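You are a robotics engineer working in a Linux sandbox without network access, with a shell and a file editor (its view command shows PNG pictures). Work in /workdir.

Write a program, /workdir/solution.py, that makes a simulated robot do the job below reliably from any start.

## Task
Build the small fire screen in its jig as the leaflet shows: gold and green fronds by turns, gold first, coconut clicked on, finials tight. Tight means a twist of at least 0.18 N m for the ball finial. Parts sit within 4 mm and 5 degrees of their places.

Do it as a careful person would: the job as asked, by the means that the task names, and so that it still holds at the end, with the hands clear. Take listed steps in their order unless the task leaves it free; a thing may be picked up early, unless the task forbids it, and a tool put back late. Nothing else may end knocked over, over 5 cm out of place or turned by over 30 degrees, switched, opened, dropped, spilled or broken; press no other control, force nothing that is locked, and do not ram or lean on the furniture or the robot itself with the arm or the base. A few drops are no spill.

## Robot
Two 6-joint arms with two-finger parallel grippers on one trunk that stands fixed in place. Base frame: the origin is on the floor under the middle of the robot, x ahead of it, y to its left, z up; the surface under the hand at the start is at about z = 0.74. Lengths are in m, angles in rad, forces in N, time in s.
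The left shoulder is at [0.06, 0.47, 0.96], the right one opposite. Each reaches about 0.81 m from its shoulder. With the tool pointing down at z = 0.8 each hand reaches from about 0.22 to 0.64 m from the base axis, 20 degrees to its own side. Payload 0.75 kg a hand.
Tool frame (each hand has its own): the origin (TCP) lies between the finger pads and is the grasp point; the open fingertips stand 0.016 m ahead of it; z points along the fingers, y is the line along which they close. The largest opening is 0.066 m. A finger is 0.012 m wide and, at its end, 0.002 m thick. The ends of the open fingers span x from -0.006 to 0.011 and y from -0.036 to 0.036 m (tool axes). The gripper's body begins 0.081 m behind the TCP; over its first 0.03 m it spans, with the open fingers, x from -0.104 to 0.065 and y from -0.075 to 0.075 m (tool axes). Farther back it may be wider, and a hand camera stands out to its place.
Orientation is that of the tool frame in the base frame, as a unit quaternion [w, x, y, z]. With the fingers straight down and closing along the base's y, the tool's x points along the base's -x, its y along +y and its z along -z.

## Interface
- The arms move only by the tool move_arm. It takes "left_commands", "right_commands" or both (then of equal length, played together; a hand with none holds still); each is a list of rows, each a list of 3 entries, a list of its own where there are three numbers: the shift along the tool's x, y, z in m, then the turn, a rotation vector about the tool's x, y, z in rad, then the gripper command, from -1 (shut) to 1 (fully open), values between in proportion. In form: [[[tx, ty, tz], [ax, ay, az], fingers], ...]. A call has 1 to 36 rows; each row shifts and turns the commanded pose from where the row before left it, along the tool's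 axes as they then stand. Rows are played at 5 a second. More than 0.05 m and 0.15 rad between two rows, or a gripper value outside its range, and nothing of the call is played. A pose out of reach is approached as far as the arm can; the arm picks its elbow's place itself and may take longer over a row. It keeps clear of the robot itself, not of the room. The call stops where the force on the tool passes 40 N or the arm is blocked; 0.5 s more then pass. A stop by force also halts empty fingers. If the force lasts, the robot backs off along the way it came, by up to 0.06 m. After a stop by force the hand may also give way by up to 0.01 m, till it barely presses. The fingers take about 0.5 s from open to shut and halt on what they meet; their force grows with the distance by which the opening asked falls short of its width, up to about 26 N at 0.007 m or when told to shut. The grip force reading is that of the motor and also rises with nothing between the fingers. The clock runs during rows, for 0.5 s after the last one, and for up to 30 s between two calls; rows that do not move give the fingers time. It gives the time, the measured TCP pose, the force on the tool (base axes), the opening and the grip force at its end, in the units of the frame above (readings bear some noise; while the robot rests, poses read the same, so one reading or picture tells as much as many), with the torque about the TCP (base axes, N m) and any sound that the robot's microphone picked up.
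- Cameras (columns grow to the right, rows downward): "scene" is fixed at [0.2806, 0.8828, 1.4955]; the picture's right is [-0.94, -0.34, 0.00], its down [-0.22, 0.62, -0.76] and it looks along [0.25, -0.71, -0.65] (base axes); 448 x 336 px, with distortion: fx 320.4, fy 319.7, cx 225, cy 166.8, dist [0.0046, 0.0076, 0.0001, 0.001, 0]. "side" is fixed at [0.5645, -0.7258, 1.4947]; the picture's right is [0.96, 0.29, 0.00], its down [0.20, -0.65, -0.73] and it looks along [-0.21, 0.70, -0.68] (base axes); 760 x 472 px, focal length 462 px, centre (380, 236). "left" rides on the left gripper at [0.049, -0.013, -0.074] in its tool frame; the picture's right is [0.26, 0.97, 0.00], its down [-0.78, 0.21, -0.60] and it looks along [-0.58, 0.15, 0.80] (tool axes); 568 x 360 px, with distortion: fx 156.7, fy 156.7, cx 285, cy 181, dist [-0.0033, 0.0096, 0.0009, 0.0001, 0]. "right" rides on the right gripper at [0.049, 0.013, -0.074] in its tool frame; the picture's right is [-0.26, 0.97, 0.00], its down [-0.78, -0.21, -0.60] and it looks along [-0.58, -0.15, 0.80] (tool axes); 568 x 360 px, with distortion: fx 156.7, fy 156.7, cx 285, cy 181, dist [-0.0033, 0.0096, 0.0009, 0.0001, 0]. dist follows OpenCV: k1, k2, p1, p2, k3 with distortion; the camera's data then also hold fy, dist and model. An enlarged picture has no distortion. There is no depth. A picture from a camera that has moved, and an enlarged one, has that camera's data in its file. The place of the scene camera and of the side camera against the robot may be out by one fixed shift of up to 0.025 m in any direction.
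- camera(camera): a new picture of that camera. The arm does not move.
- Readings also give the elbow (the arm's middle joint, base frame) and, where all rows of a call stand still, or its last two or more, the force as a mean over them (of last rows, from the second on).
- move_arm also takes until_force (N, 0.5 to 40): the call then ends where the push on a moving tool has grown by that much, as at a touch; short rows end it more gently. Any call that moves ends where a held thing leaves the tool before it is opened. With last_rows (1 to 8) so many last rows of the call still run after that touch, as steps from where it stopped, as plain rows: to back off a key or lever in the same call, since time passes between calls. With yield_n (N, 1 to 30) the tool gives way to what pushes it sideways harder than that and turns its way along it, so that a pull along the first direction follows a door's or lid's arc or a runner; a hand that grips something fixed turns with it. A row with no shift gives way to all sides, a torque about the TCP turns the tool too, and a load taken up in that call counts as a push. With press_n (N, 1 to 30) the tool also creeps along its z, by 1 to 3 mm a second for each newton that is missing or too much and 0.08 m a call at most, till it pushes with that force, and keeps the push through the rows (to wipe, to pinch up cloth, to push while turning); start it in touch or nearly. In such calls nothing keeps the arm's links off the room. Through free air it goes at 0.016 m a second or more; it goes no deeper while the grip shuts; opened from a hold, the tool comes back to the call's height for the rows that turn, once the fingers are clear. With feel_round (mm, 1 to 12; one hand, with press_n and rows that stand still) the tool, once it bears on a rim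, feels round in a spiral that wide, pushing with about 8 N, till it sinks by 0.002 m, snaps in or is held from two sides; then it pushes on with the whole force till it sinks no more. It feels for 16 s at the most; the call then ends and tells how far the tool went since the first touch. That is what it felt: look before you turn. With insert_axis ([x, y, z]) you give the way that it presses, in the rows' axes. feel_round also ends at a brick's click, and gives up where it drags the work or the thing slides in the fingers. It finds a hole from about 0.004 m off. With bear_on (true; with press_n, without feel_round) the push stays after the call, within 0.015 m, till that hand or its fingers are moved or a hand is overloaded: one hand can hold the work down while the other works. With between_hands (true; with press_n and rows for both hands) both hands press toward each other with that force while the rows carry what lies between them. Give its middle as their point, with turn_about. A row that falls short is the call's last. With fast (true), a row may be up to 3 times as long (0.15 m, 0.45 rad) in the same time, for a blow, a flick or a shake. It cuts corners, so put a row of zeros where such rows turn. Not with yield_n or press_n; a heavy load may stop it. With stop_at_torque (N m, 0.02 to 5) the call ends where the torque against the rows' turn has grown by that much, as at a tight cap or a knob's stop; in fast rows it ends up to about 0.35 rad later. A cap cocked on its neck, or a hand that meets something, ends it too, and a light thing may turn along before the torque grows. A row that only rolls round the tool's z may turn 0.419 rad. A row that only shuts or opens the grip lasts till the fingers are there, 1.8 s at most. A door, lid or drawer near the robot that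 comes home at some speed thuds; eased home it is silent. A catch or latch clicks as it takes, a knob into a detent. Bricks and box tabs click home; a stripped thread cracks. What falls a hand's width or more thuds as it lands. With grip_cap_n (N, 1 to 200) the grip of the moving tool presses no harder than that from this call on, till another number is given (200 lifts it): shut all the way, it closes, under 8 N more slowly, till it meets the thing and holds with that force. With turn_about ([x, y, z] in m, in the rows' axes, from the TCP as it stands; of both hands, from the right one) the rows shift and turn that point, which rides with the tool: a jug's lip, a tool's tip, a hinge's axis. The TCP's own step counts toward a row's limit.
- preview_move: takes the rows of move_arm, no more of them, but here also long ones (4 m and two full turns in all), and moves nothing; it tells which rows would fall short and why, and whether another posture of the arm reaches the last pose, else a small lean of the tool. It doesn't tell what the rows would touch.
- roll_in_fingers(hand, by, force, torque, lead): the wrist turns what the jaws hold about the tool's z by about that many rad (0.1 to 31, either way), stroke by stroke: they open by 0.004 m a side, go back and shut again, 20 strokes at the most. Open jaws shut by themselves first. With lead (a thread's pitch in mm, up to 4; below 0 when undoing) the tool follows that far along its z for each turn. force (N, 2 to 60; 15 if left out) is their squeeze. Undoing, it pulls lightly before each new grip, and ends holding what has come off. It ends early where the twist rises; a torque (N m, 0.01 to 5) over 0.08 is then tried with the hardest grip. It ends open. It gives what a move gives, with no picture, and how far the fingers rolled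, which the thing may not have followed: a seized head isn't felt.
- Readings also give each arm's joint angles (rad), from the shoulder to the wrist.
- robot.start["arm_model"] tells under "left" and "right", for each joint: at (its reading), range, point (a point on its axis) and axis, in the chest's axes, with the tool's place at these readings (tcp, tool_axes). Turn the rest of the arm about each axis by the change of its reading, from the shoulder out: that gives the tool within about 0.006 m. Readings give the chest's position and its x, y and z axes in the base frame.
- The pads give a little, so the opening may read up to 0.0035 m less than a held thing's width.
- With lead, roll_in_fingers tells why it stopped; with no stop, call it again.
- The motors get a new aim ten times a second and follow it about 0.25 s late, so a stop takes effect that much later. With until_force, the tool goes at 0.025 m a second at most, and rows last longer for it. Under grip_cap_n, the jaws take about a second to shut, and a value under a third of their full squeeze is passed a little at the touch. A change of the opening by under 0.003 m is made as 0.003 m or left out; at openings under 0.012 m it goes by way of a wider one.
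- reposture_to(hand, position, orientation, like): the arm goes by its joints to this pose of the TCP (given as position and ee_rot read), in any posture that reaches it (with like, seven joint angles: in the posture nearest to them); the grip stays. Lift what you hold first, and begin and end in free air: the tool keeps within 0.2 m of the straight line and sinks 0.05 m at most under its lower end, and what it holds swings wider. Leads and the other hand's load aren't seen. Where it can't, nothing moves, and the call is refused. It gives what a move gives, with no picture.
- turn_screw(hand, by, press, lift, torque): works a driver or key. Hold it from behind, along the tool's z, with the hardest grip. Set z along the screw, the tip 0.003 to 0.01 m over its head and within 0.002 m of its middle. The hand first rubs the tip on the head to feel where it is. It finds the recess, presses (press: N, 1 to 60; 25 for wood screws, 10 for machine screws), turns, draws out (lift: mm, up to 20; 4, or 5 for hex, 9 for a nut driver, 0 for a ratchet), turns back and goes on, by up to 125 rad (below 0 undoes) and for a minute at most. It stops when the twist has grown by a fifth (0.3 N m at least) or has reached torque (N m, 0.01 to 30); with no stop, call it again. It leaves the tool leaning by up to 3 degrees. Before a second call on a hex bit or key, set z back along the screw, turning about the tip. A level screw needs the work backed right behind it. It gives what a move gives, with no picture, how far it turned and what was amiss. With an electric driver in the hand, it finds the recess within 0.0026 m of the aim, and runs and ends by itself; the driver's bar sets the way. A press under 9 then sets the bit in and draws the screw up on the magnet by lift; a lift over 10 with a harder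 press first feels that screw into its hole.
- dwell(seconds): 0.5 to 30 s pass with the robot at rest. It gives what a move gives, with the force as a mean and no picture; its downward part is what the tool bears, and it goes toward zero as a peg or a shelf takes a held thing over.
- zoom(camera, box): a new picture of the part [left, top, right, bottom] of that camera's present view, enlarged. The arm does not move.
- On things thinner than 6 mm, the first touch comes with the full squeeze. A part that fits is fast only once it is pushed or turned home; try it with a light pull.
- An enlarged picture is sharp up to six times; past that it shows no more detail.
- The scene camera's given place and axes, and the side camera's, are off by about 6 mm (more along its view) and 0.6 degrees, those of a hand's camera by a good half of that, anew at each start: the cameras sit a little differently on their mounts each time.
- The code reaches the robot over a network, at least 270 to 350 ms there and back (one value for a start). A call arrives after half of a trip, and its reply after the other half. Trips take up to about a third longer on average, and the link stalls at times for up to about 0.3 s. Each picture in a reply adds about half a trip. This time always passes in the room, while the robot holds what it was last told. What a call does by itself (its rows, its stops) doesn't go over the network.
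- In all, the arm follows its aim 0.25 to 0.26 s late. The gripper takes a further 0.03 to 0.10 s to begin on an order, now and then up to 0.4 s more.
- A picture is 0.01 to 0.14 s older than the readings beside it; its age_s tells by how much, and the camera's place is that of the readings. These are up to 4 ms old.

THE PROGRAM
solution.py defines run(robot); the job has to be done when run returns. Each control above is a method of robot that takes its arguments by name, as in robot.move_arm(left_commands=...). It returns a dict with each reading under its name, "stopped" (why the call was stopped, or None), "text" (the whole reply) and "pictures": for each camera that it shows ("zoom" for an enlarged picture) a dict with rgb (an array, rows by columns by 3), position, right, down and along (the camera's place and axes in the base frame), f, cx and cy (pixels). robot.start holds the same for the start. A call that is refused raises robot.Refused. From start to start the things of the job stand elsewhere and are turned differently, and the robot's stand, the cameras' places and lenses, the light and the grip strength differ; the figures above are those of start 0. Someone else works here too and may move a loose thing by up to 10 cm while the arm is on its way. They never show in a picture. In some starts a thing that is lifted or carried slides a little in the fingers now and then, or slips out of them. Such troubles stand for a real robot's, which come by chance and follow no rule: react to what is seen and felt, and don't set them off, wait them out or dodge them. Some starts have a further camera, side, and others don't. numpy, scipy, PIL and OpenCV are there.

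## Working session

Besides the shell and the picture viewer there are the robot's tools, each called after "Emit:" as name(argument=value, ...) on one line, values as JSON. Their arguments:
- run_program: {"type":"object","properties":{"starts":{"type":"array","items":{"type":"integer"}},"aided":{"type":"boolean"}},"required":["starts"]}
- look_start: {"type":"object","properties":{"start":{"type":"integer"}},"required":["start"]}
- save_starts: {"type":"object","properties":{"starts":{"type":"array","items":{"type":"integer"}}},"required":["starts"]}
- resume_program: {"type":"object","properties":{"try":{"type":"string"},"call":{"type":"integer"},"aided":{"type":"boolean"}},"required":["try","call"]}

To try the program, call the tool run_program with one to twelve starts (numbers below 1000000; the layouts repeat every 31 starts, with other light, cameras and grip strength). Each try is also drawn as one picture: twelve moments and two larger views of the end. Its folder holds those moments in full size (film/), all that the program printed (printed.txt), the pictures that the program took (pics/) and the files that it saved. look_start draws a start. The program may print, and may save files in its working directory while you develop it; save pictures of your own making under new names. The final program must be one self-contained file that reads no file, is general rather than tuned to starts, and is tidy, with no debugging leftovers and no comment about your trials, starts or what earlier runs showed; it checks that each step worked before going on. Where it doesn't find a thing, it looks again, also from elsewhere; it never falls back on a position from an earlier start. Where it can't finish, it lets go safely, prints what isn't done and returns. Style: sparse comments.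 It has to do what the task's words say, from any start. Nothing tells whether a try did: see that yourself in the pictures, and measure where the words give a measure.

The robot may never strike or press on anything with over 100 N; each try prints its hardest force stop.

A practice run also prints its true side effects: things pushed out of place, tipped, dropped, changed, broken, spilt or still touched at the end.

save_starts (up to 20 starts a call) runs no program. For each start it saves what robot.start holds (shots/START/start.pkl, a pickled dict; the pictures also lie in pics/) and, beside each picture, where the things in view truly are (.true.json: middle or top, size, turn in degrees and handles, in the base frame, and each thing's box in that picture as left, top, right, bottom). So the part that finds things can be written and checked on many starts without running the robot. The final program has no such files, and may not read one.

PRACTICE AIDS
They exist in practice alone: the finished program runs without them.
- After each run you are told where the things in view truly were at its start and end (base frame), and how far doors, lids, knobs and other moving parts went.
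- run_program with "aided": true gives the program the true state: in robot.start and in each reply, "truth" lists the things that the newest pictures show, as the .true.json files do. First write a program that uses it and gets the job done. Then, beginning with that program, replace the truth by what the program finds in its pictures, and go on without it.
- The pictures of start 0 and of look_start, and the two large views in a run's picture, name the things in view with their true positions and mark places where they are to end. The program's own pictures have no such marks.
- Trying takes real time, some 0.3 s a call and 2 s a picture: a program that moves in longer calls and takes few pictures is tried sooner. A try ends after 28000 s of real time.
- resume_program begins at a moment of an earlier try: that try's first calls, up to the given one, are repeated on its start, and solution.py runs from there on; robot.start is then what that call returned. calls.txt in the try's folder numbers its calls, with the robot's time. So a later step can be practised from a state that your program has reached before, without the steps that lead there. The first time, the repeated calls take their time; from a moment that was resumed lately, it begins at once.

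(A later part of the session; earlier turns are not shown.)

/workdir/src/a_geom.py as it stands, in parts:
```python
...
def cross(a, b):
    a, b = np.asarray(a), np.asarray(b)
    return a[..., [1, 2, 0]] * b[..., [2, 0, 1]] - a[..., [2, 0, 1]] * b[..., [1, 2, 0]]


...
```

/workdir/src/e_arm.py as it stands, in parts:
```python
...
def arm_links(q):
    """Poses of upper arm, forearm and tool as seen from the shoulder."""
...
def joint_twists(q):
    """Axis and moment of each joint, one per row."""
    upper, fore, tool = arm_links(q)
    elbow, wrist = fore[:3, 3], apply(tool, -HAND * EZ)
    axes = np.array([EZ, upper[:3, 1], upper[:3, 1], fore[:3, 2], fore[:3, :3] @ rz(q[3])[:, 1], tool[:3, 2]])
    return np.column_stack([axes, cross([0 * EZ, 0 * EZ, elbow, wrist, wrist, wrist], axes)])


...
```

```bash
cd /workdir/runs; grep -v "find\|register\|survey {" 008_start38/log.txt | cut -c1-190 | head -100
```

```text
[41 48s c12] ===== survey call 41
[41 48s c17] relay 60 60 56
[41 48s c17] plan foot [ inf 9.93] ['hand over right at [0, 0, 38] tilt 55>43 lee 0.20 0.53 q4 1.4 0.6', 'fit left at [0, 0, 72] tilt 57>46 lee 0.38 0.23 q4 0.8 0.3']
[42 58s c17] travel right 2 23 [-1.1 -1.2 -2.8]mm [0.2 0.4 0. ]deg [-0.19  1.    1.07  0.9   1.52  0.94]
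[45 58s c17] look foot ['scene', 'right', 'side'] [-0.2 -0.2  0.1]mm [-0.1  0.1  0. ]deg foot:0.95/2177 foot rack:0.98/4232 green rac:0.92/677 f:0.86/627 f:0.61/732
[46 62s c17]   glide [-0.1  0.1 -1.2]mm [-0.1  0.  -0.2]deg [ 1.3 -0.3  1.2] [-0.01  0.06  0.06]
[47 63s c17] grip foot 23.2 23.8
[48 65s c17]   glide [-1.9  0.4 -3.9]mm [ 0.1  0.2 -0. ]deg [ 5.9 -1.4 -4.4] [-0.04 -0.04 -0.08]
[51 65s c17] look foot ['scene', 'right', 'side'] [ 0.2 -0.1  0.4]mm [ 0.  -0.4  0.2]deg foot:0.94/1944 foot rack:0.99/3116 green rac:0.93/598 f:0.83/416 f:0.82/632
[52 72s c17] travel right 3 22 [-0.4  0.3 -3.8]mm [-0.1  0.5 -0. ]deg [0.67 0.04 1.93 0.69 0.61 1.74]
[53 78s c17] travel left 2 23 [ 2.5 -0.2  1.5]mm [-0.3  0.2  0.3]deg [-0.86  0.47  1.16 -0.81  0.82 -1.88]
[55 78s c17] look foot ['right', 'left'] [-0.1  1.6  0.3]mm [ 0.1 -0.4 -0.2]deg foot:0.89/1764 green rac:0.85/451 foot rack:0.92/801 f:0.88/422 f:0.95/382 f:0.92/516 f:0.75/424
[56 81s c17]   glide [0.3 0.3 0.1]mm [ 0.1 -0.2  0.3]deg [-2.6  3.9 -0.2] [ 0.03  0.07 -0.06]
[57 82s c17] grip foot 12.4 12.8
[59 86s c17]   glide [ 0.8 -0.3  0.9]mm [ 0.2 -0.2 -0.1]deg [ 2.9  2.  -1. ] [ 0.04 -0.01 -0.05]
[60 88s c17]   glide [-0.7  0.1 -2.2]mm [ 0.3  0.2 -0.2]deg [ 0.6 -0.4 -3.7] [-0.02  0.02  0.07]
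[62 88s c18] look foot ['right', 'left'] [-0.1 -0.8  0.2]mm [ 0.2  0.3 -0. ]deg foot:0.92/1490 green rac:0.83/418 foot rack:0.92/754 f:0.92/576 f:0.96/475 f:0.85/404 f:0.81/504
[63 94s c18] travel right 2 23 [-1.  -0.7  1.4]mm [ 0.1 -0.1 -0.4]deg [ 0.14 -0.97  2.33  0.45  1.18 -0.78]
[65 105s c18] travel left 2 45 [-1.  -0.6 -3. ]mm [ 0.2  0.5 -0.2]deg [-0.44  0.34  2.13  1.8   0.31  0.96]
[69 105s c18] look foot ['scene', 'right', 'left', 'side'] [ 1.4  2.8 -0.7]mm [ 0.6 -0.2 -0. ]deg foot:0.91/2187 jig:0.93/4457 f:0.93/417 f:0.96/309
[70 108s c18]   glide [-0.3  0.9  0.5]mm [-0.   0.   0.4]deg [-0.5  0.  -0.8] [-0.07  0.08 -0.03]
[74 108s c18] look foot ['scene', 'right', 'left', 'side'] [ 0.2  0.4 -0.5]mm [ 0.1 -0.1  0.1]deg foot:0.91/2235 jig:0.94/4307 f:0.96/421 f:0.93/312
[75 111s c18]   glide [-1.4  0.1 -1.1]mm [ 0.1  0.4 -0. ]deg [-0.2  0.1 -0.9] [ 0.02 -0.03  0.05]
[76 113s c18]   glide [ 0.2 -0.9  0.3]mm [-0.1 -0.2 -0.3]deg [-2.   1.1 -0.1] [-0.07  0.09 -0.03]
[77 114s c18]   glide [ 0.5 -0.9  0.4]mm [-0.1 -0.3 -0.3]deg [-0.6 -0.1 -1.2] [-0.06  0.09 -0.04]
[78 115s c18]   glide [ 0.   0.7 -0.2]mm [0.3 0.3 0.1]deg [-0.5  0.5 -3.2] [-0.04  0.04 -0.06]
[79 116s c18]   glide [ 0.9 -0.3 -0. ]mm [-0.1 -0.2  0.1]deg [ 0.  -0.1  0.4] [-0.08  0.11  0.  ]
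[79 116s c18]   level 15.0 15.0
[80 118s c18]   glide [ 0.2  0.8 -0.5]mm [-0.3 -0.1  0. ]deg [-0.5  0.6 -0.8] [-0.1   0.02 -0.09]
[80 118s c18]   level 6.0 5.5
[81 119s c18]   glide [-0.1  0.3  0.1]mm [-0.1  0.1  0.1]deg [-1.8  0.9 -0.6] [-0.07  0.06  0.02]
[81 119s c18]   level 0.0 -1.9
[82 121s c18]   glide [ 0.3 -0.1  0.1]mm [-0. -0.  0.]deg [-2.3  0.  -0.8] [-0.06  0.09 -0.04]
[86 121s c18] look foot ['scene', 'right', 'left', 'side'] [ 0.4 -0.1  0.5]mm [-0.2 -0.  -0.2]deg foot:0.93/1957 jig:0.90/4099 f:0.95/467 f:0.96/309
[86 121s c18] held at [ 0.5 -0.1 -1.3]mm [-0.2  0.  -0. ]deg
[88 126s c18]   glide [1.6 0.2 1.6]mm [-0.2 -0.2  0.3]deg [ 3.4 -2.1 -1.4] [-0.02  0.01 -0.07]
[92 126s c18] look foot ['scene', 'right', 'left', 'side'] [ 0.2  0.1 -0.1]mm [ 0.3 -0.  -0. ]deg foot:0.95/2432 jig:0.89/4394 f:0.99/601 f:0.98/596
[92 126s c18] seated foot [ 0.5 -0.  -1.4]mm [ 0.1 -0.  -0.1]deg
[93 129s c18] ===== foot call 93
[93 129s c19] plan foot [1.12] ['fit right at [0, 0, 72] tilt 33>35 lee 0.54 0.30 q4 1.4 0.6']
[94 136s c19] travel left 2 29 [0.2 1.3 0.3]mm [-0.4 -0.1  0.4]deg [-0.06 -0.99  2.33 -0.57  1.16  0.74]
[95 142s c19] travel right 2 28 [0.  0.4 0.5]mm [-0. -0. -0.]deg [ 0.43  0.67  1.33 -0.4   1.56  2.48]
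[99 142s c19] look foot ['scene', 'right', 'left', 'side'] [-0.1  0.   0. ]mm [-0.  0. -0.]deg foot:0.94/2985 foot rack:0.95/4929 green rac:0.83/903 f:0.93/280 f:0.89/304
[100 147s c19]   glide [1.4 1.  1. ]mm [ 0.1 -0.2 -0.2]deg [0.1 0.8 1.1] [-0.01  0.06 -0.04]
[101 148s c19]   glide [1.1 0.1 1.1]mm [ 0.1 -0.2  0.3]deg [ 3.5  1.7 -1.7] [-0.01  0.01  0.03]
[102 149s c19]   glide [-0.3 -0.2  0.1]mm [0.  0.1 0.1]deg [-0.2 -0.1  1.3] [ 0.   -0.06  0.1 ]
[103 151s c19] grip foot 12.0 12.8
[104 152s c19]   glide [-1.5 -0.4 -1. ]mm [ 0.  -0.  -0.2]deg [ 0.1 -0.1 -4.7] [ 0.01 -0.08  0.09]
[108 152s c19] look foot ['scene', 'right', 'left', 'side'] [0.5 0.2 0.7]mm [ 0.2 -0.3 -0.3]deg foot:0.93/2494 foot rack:0.95/4071 green rac:0.85/605 f:0.95/176 f:0.90/328
[109 163s c19] travel right 4 36 [ 0.2 -1.2 -5.3]mm [-0.3 -0.1 -0.4]deg [ 0.8   0.88  1.   -0.13  0.66  0.07]
[112 163s c19] look foot ['right', 'left', 'side'] [-0.3  0.5 -0.6]mm [-0.2  0.  -0. ]deg foot:0.93/2281 jig:0.91/3207 f:0.91/420 f:0.81/400
[113 166s c19]   glide [ 0.6 -0.8 -3.3]mm [-0.3  0.2 -0.2]deg [-2.3 -0.9 -1.1] [-0.08  0.02  0.02]
[116 166s c20] look foot ['right', 'left', 'side'] [-0.2 -0.4 -0.3]mm [-0.   0.  -0.2]deg foot:0.94/2283 jig:0.91/3136 f:0.93/424 f:0.82/392
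[117 169s c20]   glide [-0.5 -0.  -2.9]mm [-0.2  0.3  0. ]deg [ 3.3  3.4 -4.3] [ 0.   -0.05  0.06]
[118 170s c20]   glide [-0.1 -0.3 -2.4]mm [-0.3  0.1 -0.1]deg [ 4.   2.8 -4.1] [-0.04  0.08 -0.02]
[119 171s c20]   glide [ 0.   0.  -0.6]mm [-0.2 -0.1  0.1]deg [ 3.7  3.9 -5.1] [ 0.   -0.07  0.  ]
[120 172s c20]   glide [0.1 0.6 1.4]mm [ 0.5 -0.  -0. ]deg [ 0.  -0.7 -2. ] [ 0.01 -0.03  0.03]
[120 172s c20]   level 15.0 16.3
[121 174s c20]   glide [-0.3  0.3  1.2]mm [ 0.2 -0.1  0.1]deg [-0.2 -0.2 -1.1] [-0.08  0.1   0.03]
[121 174s c20]   level 6.0 7.2
[122 176s c20]   glide [1.3 0.5 5.3]mm [ 0.2 -0.3  0.1]deg [-3.2 -4.8 -0.3] [-0.12  0.02  0.08]
[122 176s c20]   level 0.0 3.2
[123 180s c20]   glide [ 0.2 -0.2  0.4]mm [ 0.1 -0.2  0.2]deg [ 5.5  6.  -5.1] [-0.09  0.   -0.03]
[123 180s c20]   shaken 0.0 0.4
[124 182s c20]   glide [-0.1  0.   0.8]mm [ 0.1  0.  -0.1]deg [ 5.6  6.6 -5.1] [-0.06 -0.01  0.02]
[127 182s c20] look foot ['right', 'left', 'side'] [-0.5 -0.7  0.3]mm [-0.7  0.3 -0.4]deg foot:0.96/2060 jig:0.92/3157 f:0.91/432 f:0.81/404
[127 182s c20] held at [-0.1 -0.5  1.5]mm [-0.5  0.1 -0.3]deg
[129 186s c20]   glide [1.2 1.7 5.9]mm [ 0.7 -0.4  0.1]deg [ 4.3  3.9 -2.2] [-0.03  0.04 -0.01]
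[132 186s c20] look foot ['right', 'left', 'side'] [ 0.3  0.2 -3. ]mm [ 0.3 -0.2  0.3]deg foot:0.97/2269 jig:0.95/3295 f:0.96/436 f:0.63/216
[132 186s c20] seated foot [ 0.2 -0.2 -1.5]mm [-0.2 -0.1 -0. ]deg
[133 189s c20] ===== foot call 133
[133 189s c21] plan socketed rail [1.68] ['fit left at [0, 0, 12] tilt 23>24 lee 0.32 0.53 q4 0.4 0.7']
[134 195s c21] travel right 2 20 [-0.8 -1.7  1.9]mm [ 0.4 -0.7 -0. ]deg [ 0.1  -0.97  2.33  0.5   1.19 -0.83]
[135 201s c21] travel left 2 24 [ 1.2 -1.2  1.2]mm [-0.  -0.6 -0.3]deg [-0.63  0.33  1.96 -0.35  0.51 -1.96]
[138 201s c21] look socketed rail ['scene', 'right', 'left'] [-0.7 -0.7  0.5]mm [-0.2 -0.4 -0.1]deg socketed :0.77/4982 rail rack:0.95/1491 f:0.93/516 f:0.90/484
[139 205s c21]   glide [-0.3  0.   0.5]mm [ 0.  -0.1  0.1]deg [-2.5  2.3  1.3] [ 0.06  0.09 -0.04]
[140 206s c21] grip socketed rail 21.2 21.8
[141 208s c21]   glide [-0.2  1.4 -2.7]mm [0.5 0.4 0.2]deg [ 1.2 -0.5 -6.4] [ 0.01 -0.14  0.04]
[144 208s c21] look socketed rail ['scene', 'right', 'left'] [ 0.1 -1.3  1.3]mm [-0.2 -0.4  0.2]deg socketed :0.72/3838 rail rack:0.96/1484 jig:0.87/2748 f:0.87/432 f:0.79/292
[145 213s c22] travel left 3 11 [-0.6  1.7 -3.1]mm [0.2 0.6 0. ]deg [-0.49  0.6   1.36 -0.3   0.86 -1.92]
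[149 213s c22] look socketed rail ['scene', 'right', 'left', 'side'] [ 0.8  0.2 -1.2]mm [-0.   0.9 -0. ]deg socketed :0.75/4218 foot:0.89/865 jig:0.91/3896 foot:0.90/763 f:0.86/236 f:0.78/18
[150 217s c22]   glide [-0.1  0.8 -6.2]mm [0.1 0.5 0.1]deg [ 2.  -1.  -2.8] [ 0.1   0.05 -0.02]
[154 217s c22] look socketed rail ['scene', 'right', 'left', 'side'] [-0.4  0.4 -0.6]mm [0.4 0.4 0.1]deg socketed :0.77/4447 foot:0.89/561 jig:0.92/3366 foot:0.96/476 f:0.88/296 f:0.66/188
[155 220s c22]   glide [-0.2  0.5 -0.1]mm [ 0.2  0.1 -0.1]deg [ 4.9 -3.  -4.6] [ 0.14  0.06 -0.05]
[156 221s c22]   glide [-0.4 -0.5  1.8]mm [-0.3 -0.4 -0.2]deg [ 1.2 -0.9 -1.9] [ 0.14  0.07 -0.02]
[156 221s c22]   level 46.0 47.8
[157 223s c22]   glide [ 0.1 -0.7  3.1]mm [-0.1 -0.6 -0.4]deg [-0.6  0.4 -2.1] [-0.06  0.07 -0.18]
[157 223s c22]   level 37.0 40.1
[158 228s c22]   glide [-0.3 -0.2  0.4]mm [ 0.  -0.3 -0.3]deg [ 8.5 -4.1 -7.7] [ 0.11 -0.07 -0.05]
[158 228s c22]   shaken 37.0 37.5
[159 230s c22]   glide [ 0.6 -2.2  7.4]mm [-0.5 -0.8 -0.5]deg [-4.1  1.4  4.2] [ 0.15 -0.08 -0.05]
[159 230s c22]   level 23.5 31.0
[160 234s c22]   glide [ 0.7 -1.4  4.3]mm [-0.2 -0.6 -0.5]deg [ 4.  -1.2 -2.7] [ 0.06  0.01 -0.14]
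[160 234s c22]   shaken 23.5 27.8
[163 234s c22] look socketed rail ['scene', 'right', 'left'] [-0.8  0.   0.4]mm [0.3 2.  0.5]deg socketed :0.85/3493 foot:0.90/478 jig:0.91/2899 foot:0.93/457 f:0.92/384 f:0.67/168
[164 238s c22]   glide [ -2.7   1.7 -30.8]mm [1.3 2.3 0.3]deg [ 14.5  -6.9 -15.3] [-0.17 -0.39  0.1 ]
[164 238s c22] TROUBLE the socketed rail does not go in
[164 238s c22] plan socketed rail [0.29] ['fit left at [0, 0, 13] tilt 24>26 lee 0.60 0.53 q4 0.8 0.6']
[165 240s c22] travel left 2 4 [ -3.3   2.3 -30.3]mm [1.3 2.5 0.1]deg [-0.5   0.62  1.42 -0.3   0.76 -1.9 ]
[169 240s c22] look socketed rail ['scene', 'right', 'left', 'side'] [ 0.4 -0.5 -0.9]mm [-1.3 -3.2 -0.2]deg socketed :0.80/4192 foot:0.66/653 jig:0.92/3839 foot:0.48/663 f:0.90/372 f:0.50/19
```

```bash
cd /workdir/runs; ls 008_start38/look_01[56]*; grep -v "find\|register\|survey {" 008_start33/log.txt | grep -A42 "plan socketed" | cut -c1-150 | head -42;  grep -v "find\|register\|survey {\|glide" 008_start37/log.txt | cut -c1-170 | tail -22
```

```text
008_start38/look_0154_18.jpg
008_start38/look_0163_19.jpg
008_start38/look_0169_20.jpg
[144 194s c27] plan socketed rail [3.36] ['fit left at [0, 0, 12] tilt 30>30 lee 0.39 0.19 q4 0.5 0.9']
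[145 201s c27] travel right 2 25 [ 1.3 -0.7  0.4]mm [ 0.2 -0.2  0.1]deg [ 0.16 -0.97  2.33  0.43  1.19 -0.68]
[146 206s c27] travel left 2 19 [ 0.5 -1.3  3.9]mm [-0.2 -0.4 -0.1]deg [-0.85  0.6   1.57 -0.42  0.52  1.05]
[150 206s c28] look socketed rail ['scene', 'right', 'left', 'side'] [ 0.3 -0.7  0.5]mm [-0.   0.2  0.1]deg socketed :0.95/7482 rail rack:0.93/1681 f:
[151 210s c28]   glide [ 0.  -0.3 -1. ]mm [-0.2  0.3  0.2]deg [-2.1  3.   1.4] [ 0.08  0.03 -0.09]
[152 211s c28] grip socketed rail 21.4 21.8
[153 214s c28]   glide [-1.8 -0.3 -6.2]mm [ 0.6  0.2 -0.3]deg [ 0.4 -0.7 -6. ] [-0.02 -0.05  0.06]
[157 214s c28] look socketed rail ['scene', 'right', 'left', 'side'] [ 0.4 -0.6 -0. ]mm [-0.4  0.6 -0. ]deg socketed :0.95/5971 rail rack:0.96/2022 ji
[158 219s c28] travel left 3 11 [ 0.6  1.6 -2.9]mm [0.4 0.3 0.1]deg [-0.67  0.95  0.78 -0.34  1.01  1.05]
[162 219s c28] look socketed rail ['scene', 'right', 'left', 'side'] [ 0.  -1.  -0.3]mm [ 0.2 -0.1  0.1]deg socketed :0.90/5121 foot:0.90/1035 jig:0.9
[163 223s c28]   glide [-0.5  0.4 -5.6]mm [ 0.   0.  -0.1]deg [ 0.8 -0.5 -1.9] [ 0.13  0.04 -0.03]
[167 223s c29] look socketed rail ['scene', 'right', 'left', 'side'] [ 0.4  0.7 -0.9]mm [ 0.  -0.1  0.1]deg socketed :0.92/5640 foot:0.92/1001 jig:0.9
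[168 226s c29]   glide [ 0.   2.7 -5.7]mm [0.4 0.4 0. ]deg [ 3.6 -3.1 -7. ] [ 0.   -0.04  0.1 ]
[169 228s c29]   glide [-0.   1.7 -3.1]mm [ 0.2  0.3 -0.1]deg [ 1.5 -2.4 -7.2] [ 0.02 -0.11  0.03]
[170 229s c29]   glide [-0.2 -0.4 -0.4]mm [-0.   0.  -0.1]deg [ 1.7 -1.5 -5.2] [ 0.07  0.07 -0.01]
[171 231s c29]   glide [ 0.4 -1.8  2.5]mm [-0.3 -0.1 -0. ]deg [ 1.4 -0.7 -1. ] [ 0.16  0.05 -0.02]
[171 231s c29]   level 46.0 48.5
[172 232s c29]   glide [ 0.5 -2.9  4.7]mm [-0.5 -0.5 -0.1]deg [ 1.3 -1.4 -1.9] [ 0.13  0.05 -0.09]
[172 232s c29]   level 37.0 41.7
[173 237s c29]   glide [ 0.1 -1.6  0.7]mm [-0.2 -0.4 -0.1]deg [ 8.8 -6.  -5.1] [ 0.06  0.03 -0.11]
[173 237s c29]   shaken 37.0 37.8
[174 239s c29]   glide [ 0.2 -1.4  6. ]mm [-0.3 -0.5 -0.2]deg [-3.5  2.8  0.4] [ 0.19 -0.07  0.  ]
[174 239s c29]   level 23.5 29.6
[175 244s c29]   glide [ 0.3 -1.7  3.7]mm [-0.3 -0.7 -0.4]deg [ 8.7 -6.1 -4.5] [ 0.12  0.04 -0.18]
[175 244s c29]   shaken 23.5 27.2
[179 244s c29] look socketed rail ['scene', 'right', 'left', 'side'] [-0.5 -0.2  0.4]mm [0.5 2.1 0.4]deg socketed :0.92/5647 foot:0.92/812 jig:0.92/40
[180 248s c29]   glide [ -2.6   1.9 -32.2]mm [ 1.9  1.6 -0.3]deg [  9.6  -9.4 -14.7] [-0.16 -0.23  0.05]
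[180 248s c29] TROUBLE the socketed rail does not go in
[180 248s c29] plan socketed rail [0.66] ['fit left at [0, 0, 12] tilt 29>31 lee 0.25 0.23 q4 1.0 0.8']
[181 250s c29] travel left 2 4 [ -0.8   1.1 -29.8]mm [1.5 1.5 0. ]deg [-0.68  0.97  0.82 -0.35  0.95  1.08]
[185 250s c29] look socketed rail ['scene', 'right', 'left', 'side'] [ 0.8 -0.1 -0.3]mm [-0.2 -0.8 -0.1]deg socketed :0.89/5429 foot:0.88/836 jig:0.95
[186 254s c29]   glide [ -1.1   0.3 -20.7]mm [ 0.9  1.2 -0.1]deg [ 13.6 -11.3  -9.6] [ 0.18 -0.12 -0.04]
[190 254s c29] look socketed rail ['scene', 'right', 'left', 'side'] [ 0.4 -0.5 -0.5]mm [ 0.7 -0.4  0.3]deg socketed :0.89/5496 foot:0.91/884 jig:0.91
[191 257s c29] STOP move_arm stopped in row 3 (left hand): the arm was blocked; the commanded pose is now the measured one
[191 257s c29] TROUBLE a move was stopped: stopped in row 3 (left hand): the arm was blocked; the commanded pose is now the measured one
[191 257s c29] plan socketed rail [0.66] ['fit left at [0, 0, 12] tilt 31>31 lee 0.26 0.23 q4 0.9 0.8']
[192 259s c29] travel left 2 4 [ -4.1   1.  -27.4]mm [ 2.1  2.  -0. ]deg [-0.68  0.96  0.82 -0.36  0.98  1.08]
[196 259s c30] look socketed rail ['scene', 'right', 'left', 'side'] [ 1.8 -0.9 -0.2]mm [-1.6 -4.9 -0.3]deg socketed :0.90/5425 foot:0.89/871 jig:0.94
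[197 263s c30]   glide [-6.2 -5.6 -9.3]mm [0.3 0.9 0. ]deg [-0.8 -2.5 -3. ] [-0.03 -0.08  0.13]
[201 263s c30] look socketed rail ['scene', 'right', 'left', 'side'] [-1.5  0.7 -0.9]mm [-0.1  0.1 -0.3]deg socketed :0.36/5620 foot:0.43/1022 jig:0.9
[201 263s c30] look socketed rail ['scene', 'right', 'left', 'side'] [ 1.   0.4 -2.3]mm [ 3.6 -5.2  1.2]deg socketed :0.91/5583 foot:0.82/1040 jig:0.9
[202 267s c30]   glide [-3.9 -4.3 -7.5]mm [0.3 0.8 0.2]deg [-6.4  0.2 -5.9] [-0.04 -0.19  0.36]
[87 117s c22] travel left 3 26 [-2.4  2.  -5.2]mm [-0.   0.1  0.1]deg [-0.77  0.89  1.22  0.78  0.61 -0.91]
[90 117s c23] look foot ['scene', 'right', 'left'] [ 0.6 -0.2 -0.3]mm [-0.2 -0.5  0.6]deg foot:0.91/1635 jig:0.88/3031 rail rack:1.00/80 f:0.86/228 f:0.87/340
[96 124s c23] look foot ['scene', 'right', 'left'] [-0.4 -0.2 -3.7]mm [-5.2 -4.5  0.2]deg foot:0.92/2128 jig:0.93/3267 rail rack:0.97/143 f:0.96/356 f:0.94/464
[96 124s c25] relay 43 60 28
[96 124s c25] plan foot [ inf  inf 9.92] ['lay down left at [0, 0, 72] tilt 42>36 lee 0.30 0.29 q4 0.6 0.4', 'fit left at [0, 0, 72] tilt 36>42 lee 0.29 0.30 q4 0.4 0.6']
[97 133s c25] travel left 3 17 [0.5 1.1 1.2]mm [-0.1 -0.3  0. ]deg [-0.46  0.78  1.41 -0.97  0.58  0.63]
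[101 133s c25] look foot ['scene', 'right', 'left', 'side'] [ 0.3  0.8 -0.5]mm [ 0.1 -0.  -0.1]deg foot:0.91/3173 jig:0.89/5069 rail rack:0.94/261 f:0.81/316 f:0.94/404
[103 138s c25] grip foot 12.5 12.8
[108 140s c26] look foot ['scene', 'right', 'left', 'side'] [-0.5 -0.7  0.4]mm [ 0.1  0.1 -0.2]deg foot:0.93/2703 jig:0.91/5295 rail rack:0.92/152 f:0.93/352 f:0.91/472
[109 145s c26] travel left 2 10 [-0.9 -1.4 -1.4]mm [ 0.2 -0.1 -0.5]deg [-0.64  0.88  1.2  -0.06  0.44 -0.77]
[112 145s c26] look foot ['scene', 'right', 'left'] [ 0.3  0.  -0.6]mm [-0.1 -0.5 -0.1]deg foot:0.95/2236 jig:0.96/3522 rail rack:0.93/160 f:0.99/312 f:0.88/476
[119 152s c26] look foot ['scene', 'right', 'left', 'side'] [-1.   0.  -3.5]mm [-2.1 -6.3  0.3]deg foot:0.92/2952 jig:0.94/4543 rail rack:0.94/408 f:0.96/304 f:0.89/456
[119 152s c26] CRASH Traceback (most recent call last):
  File "/workdir/dev/main.py", line 21, in run
    try: cfg['go'](J,r,ck)
         ~~~~~~~~~^^^^^^^^
  File "<string>", line 4, in go
  File "/workdir/src/k_job.py", line 132, in fill
    raise RuntimeError('gave up')  #dev
    ^^^^^^^^^^^^^^^^^^^^^^^^^^^^^
RuntimeError: gave up
```

```bash
cd /workdir/runs; rm -f ../v/*; cp 008_start38/look_0163*.jpg ../v/a.jpg
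```

```text
(no output)
```

View /workdir/v/a.jpg

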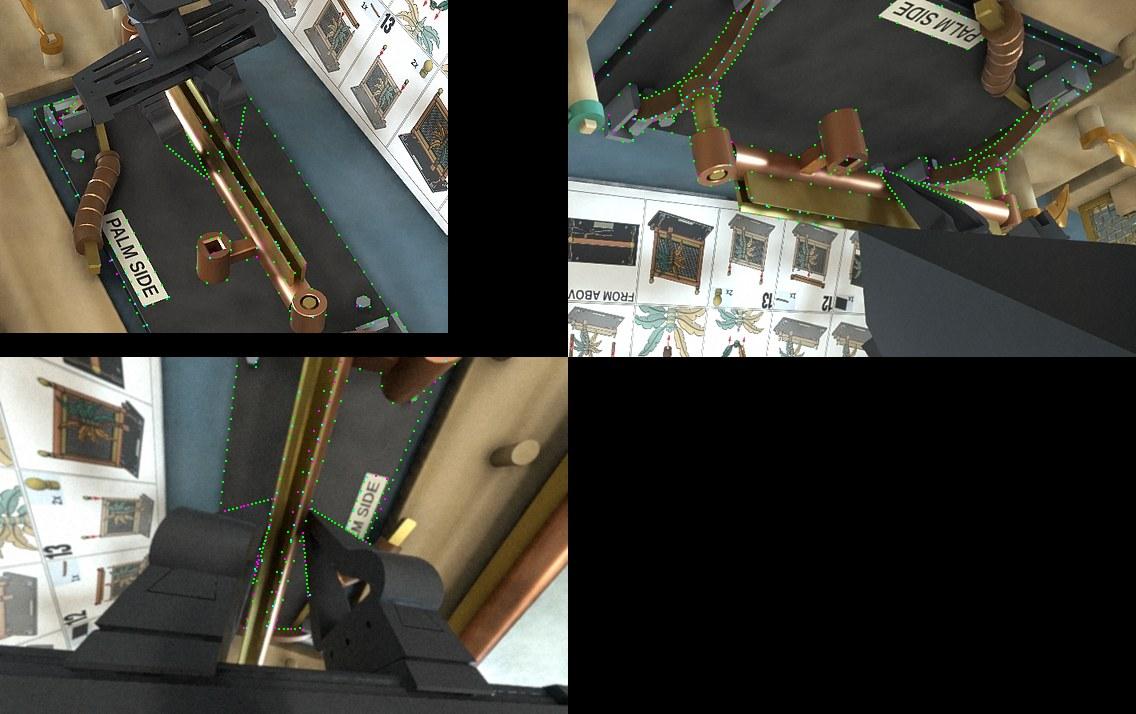

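```bash
cd /workdir/dev; python - <<'E'
from lib import *
q=np.array([-.5,.62,1.42,-.3,.76,-1.9]); tw=joint_twists(q); tip=arm_links(q)[2][:3,3]
J=np.column_stack([tw[:,:3],tw[:,3:]+cross(tw[:,:3],tip)]).T
C=J@np.diag(SOFTNESS)@J.T
print('N per 30 mm of lag',np.linalg.inv(C[3:,3:])@[0,0,.03],'mm per N',C[3:,5]*1e3)
E
python -m cProfile -s cumtime p1.py 37 | grep -E "g_plan|a_geom|e_arm|f_scene" | head -22 | cut -c1-110
```

```text
N per 30 mm of lag [-41.47  29.6   51.21] mm per N [ 0.39 -0.26  1.05]
       18    0.005    0.000   20.077    1.115 g_plan.py:230(legs)
     3376    1.306    0.000   18.554    0.005 g_plan.py:32(gap)
    13881    9.640    0.001   14.862    0.001 a_geom.py:263(distance)
      355    0.045    0.000   12.425    0.035 g_plan.py:91(check)
      600    0.078    0.000   11.575    0.019 g_plan.py:45(hand_gap)
        6    0.059    0.010    7.674    1.279 g_plan.py:201(relay)
        3    0.005    0.002    6.126    2.042 g_plan.py:190(hands_apart)
        6    0.004    0.001    3.642    0.607 g_plan.py:112(variety)
    15797    0.179    0.000    1.284    0.000 a_geom.py:22(norm)
    59454    0.771    0.000    0.787    0.000 a_geom.py:86(apply)
       42    0.076    0.002    0.598    0.014 g_plan.py:66(__init__)
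       18    0.011    0.001    0.438    0.024 g_plan.py:156(way_out)
        1    0.000    0.000    0.384    0.384 a_geom.py:1(<module>)
      336    0.107    0.000    0.327    0.001 e_arm.py:122(solve)
        3    0.006    0.002    0.313    0.104 g_plan.py:169(free_poses)
    14554    0.065    0.000    0.216    0.000 a_geom.py:81(inv)
      336    0.106    0.000    0.211    0.001 e_arm.py:35(arm_angles)
    20910    0.069    0.000    0.175    0.000 a_geom.py:70(pose)
      768    0.061    0.000    0.113    0.000 g_plan.py:86(sweep)
        1    0.000    0.000    0.090    0.090 g_plan.py:1(<module>)
        2    0.014    0.007    0.088    0.044 a_geom.py:282(__init__)
     4014    0.067    0.000    0.073    0.000 a_geom.py:47(axis_rot)
```

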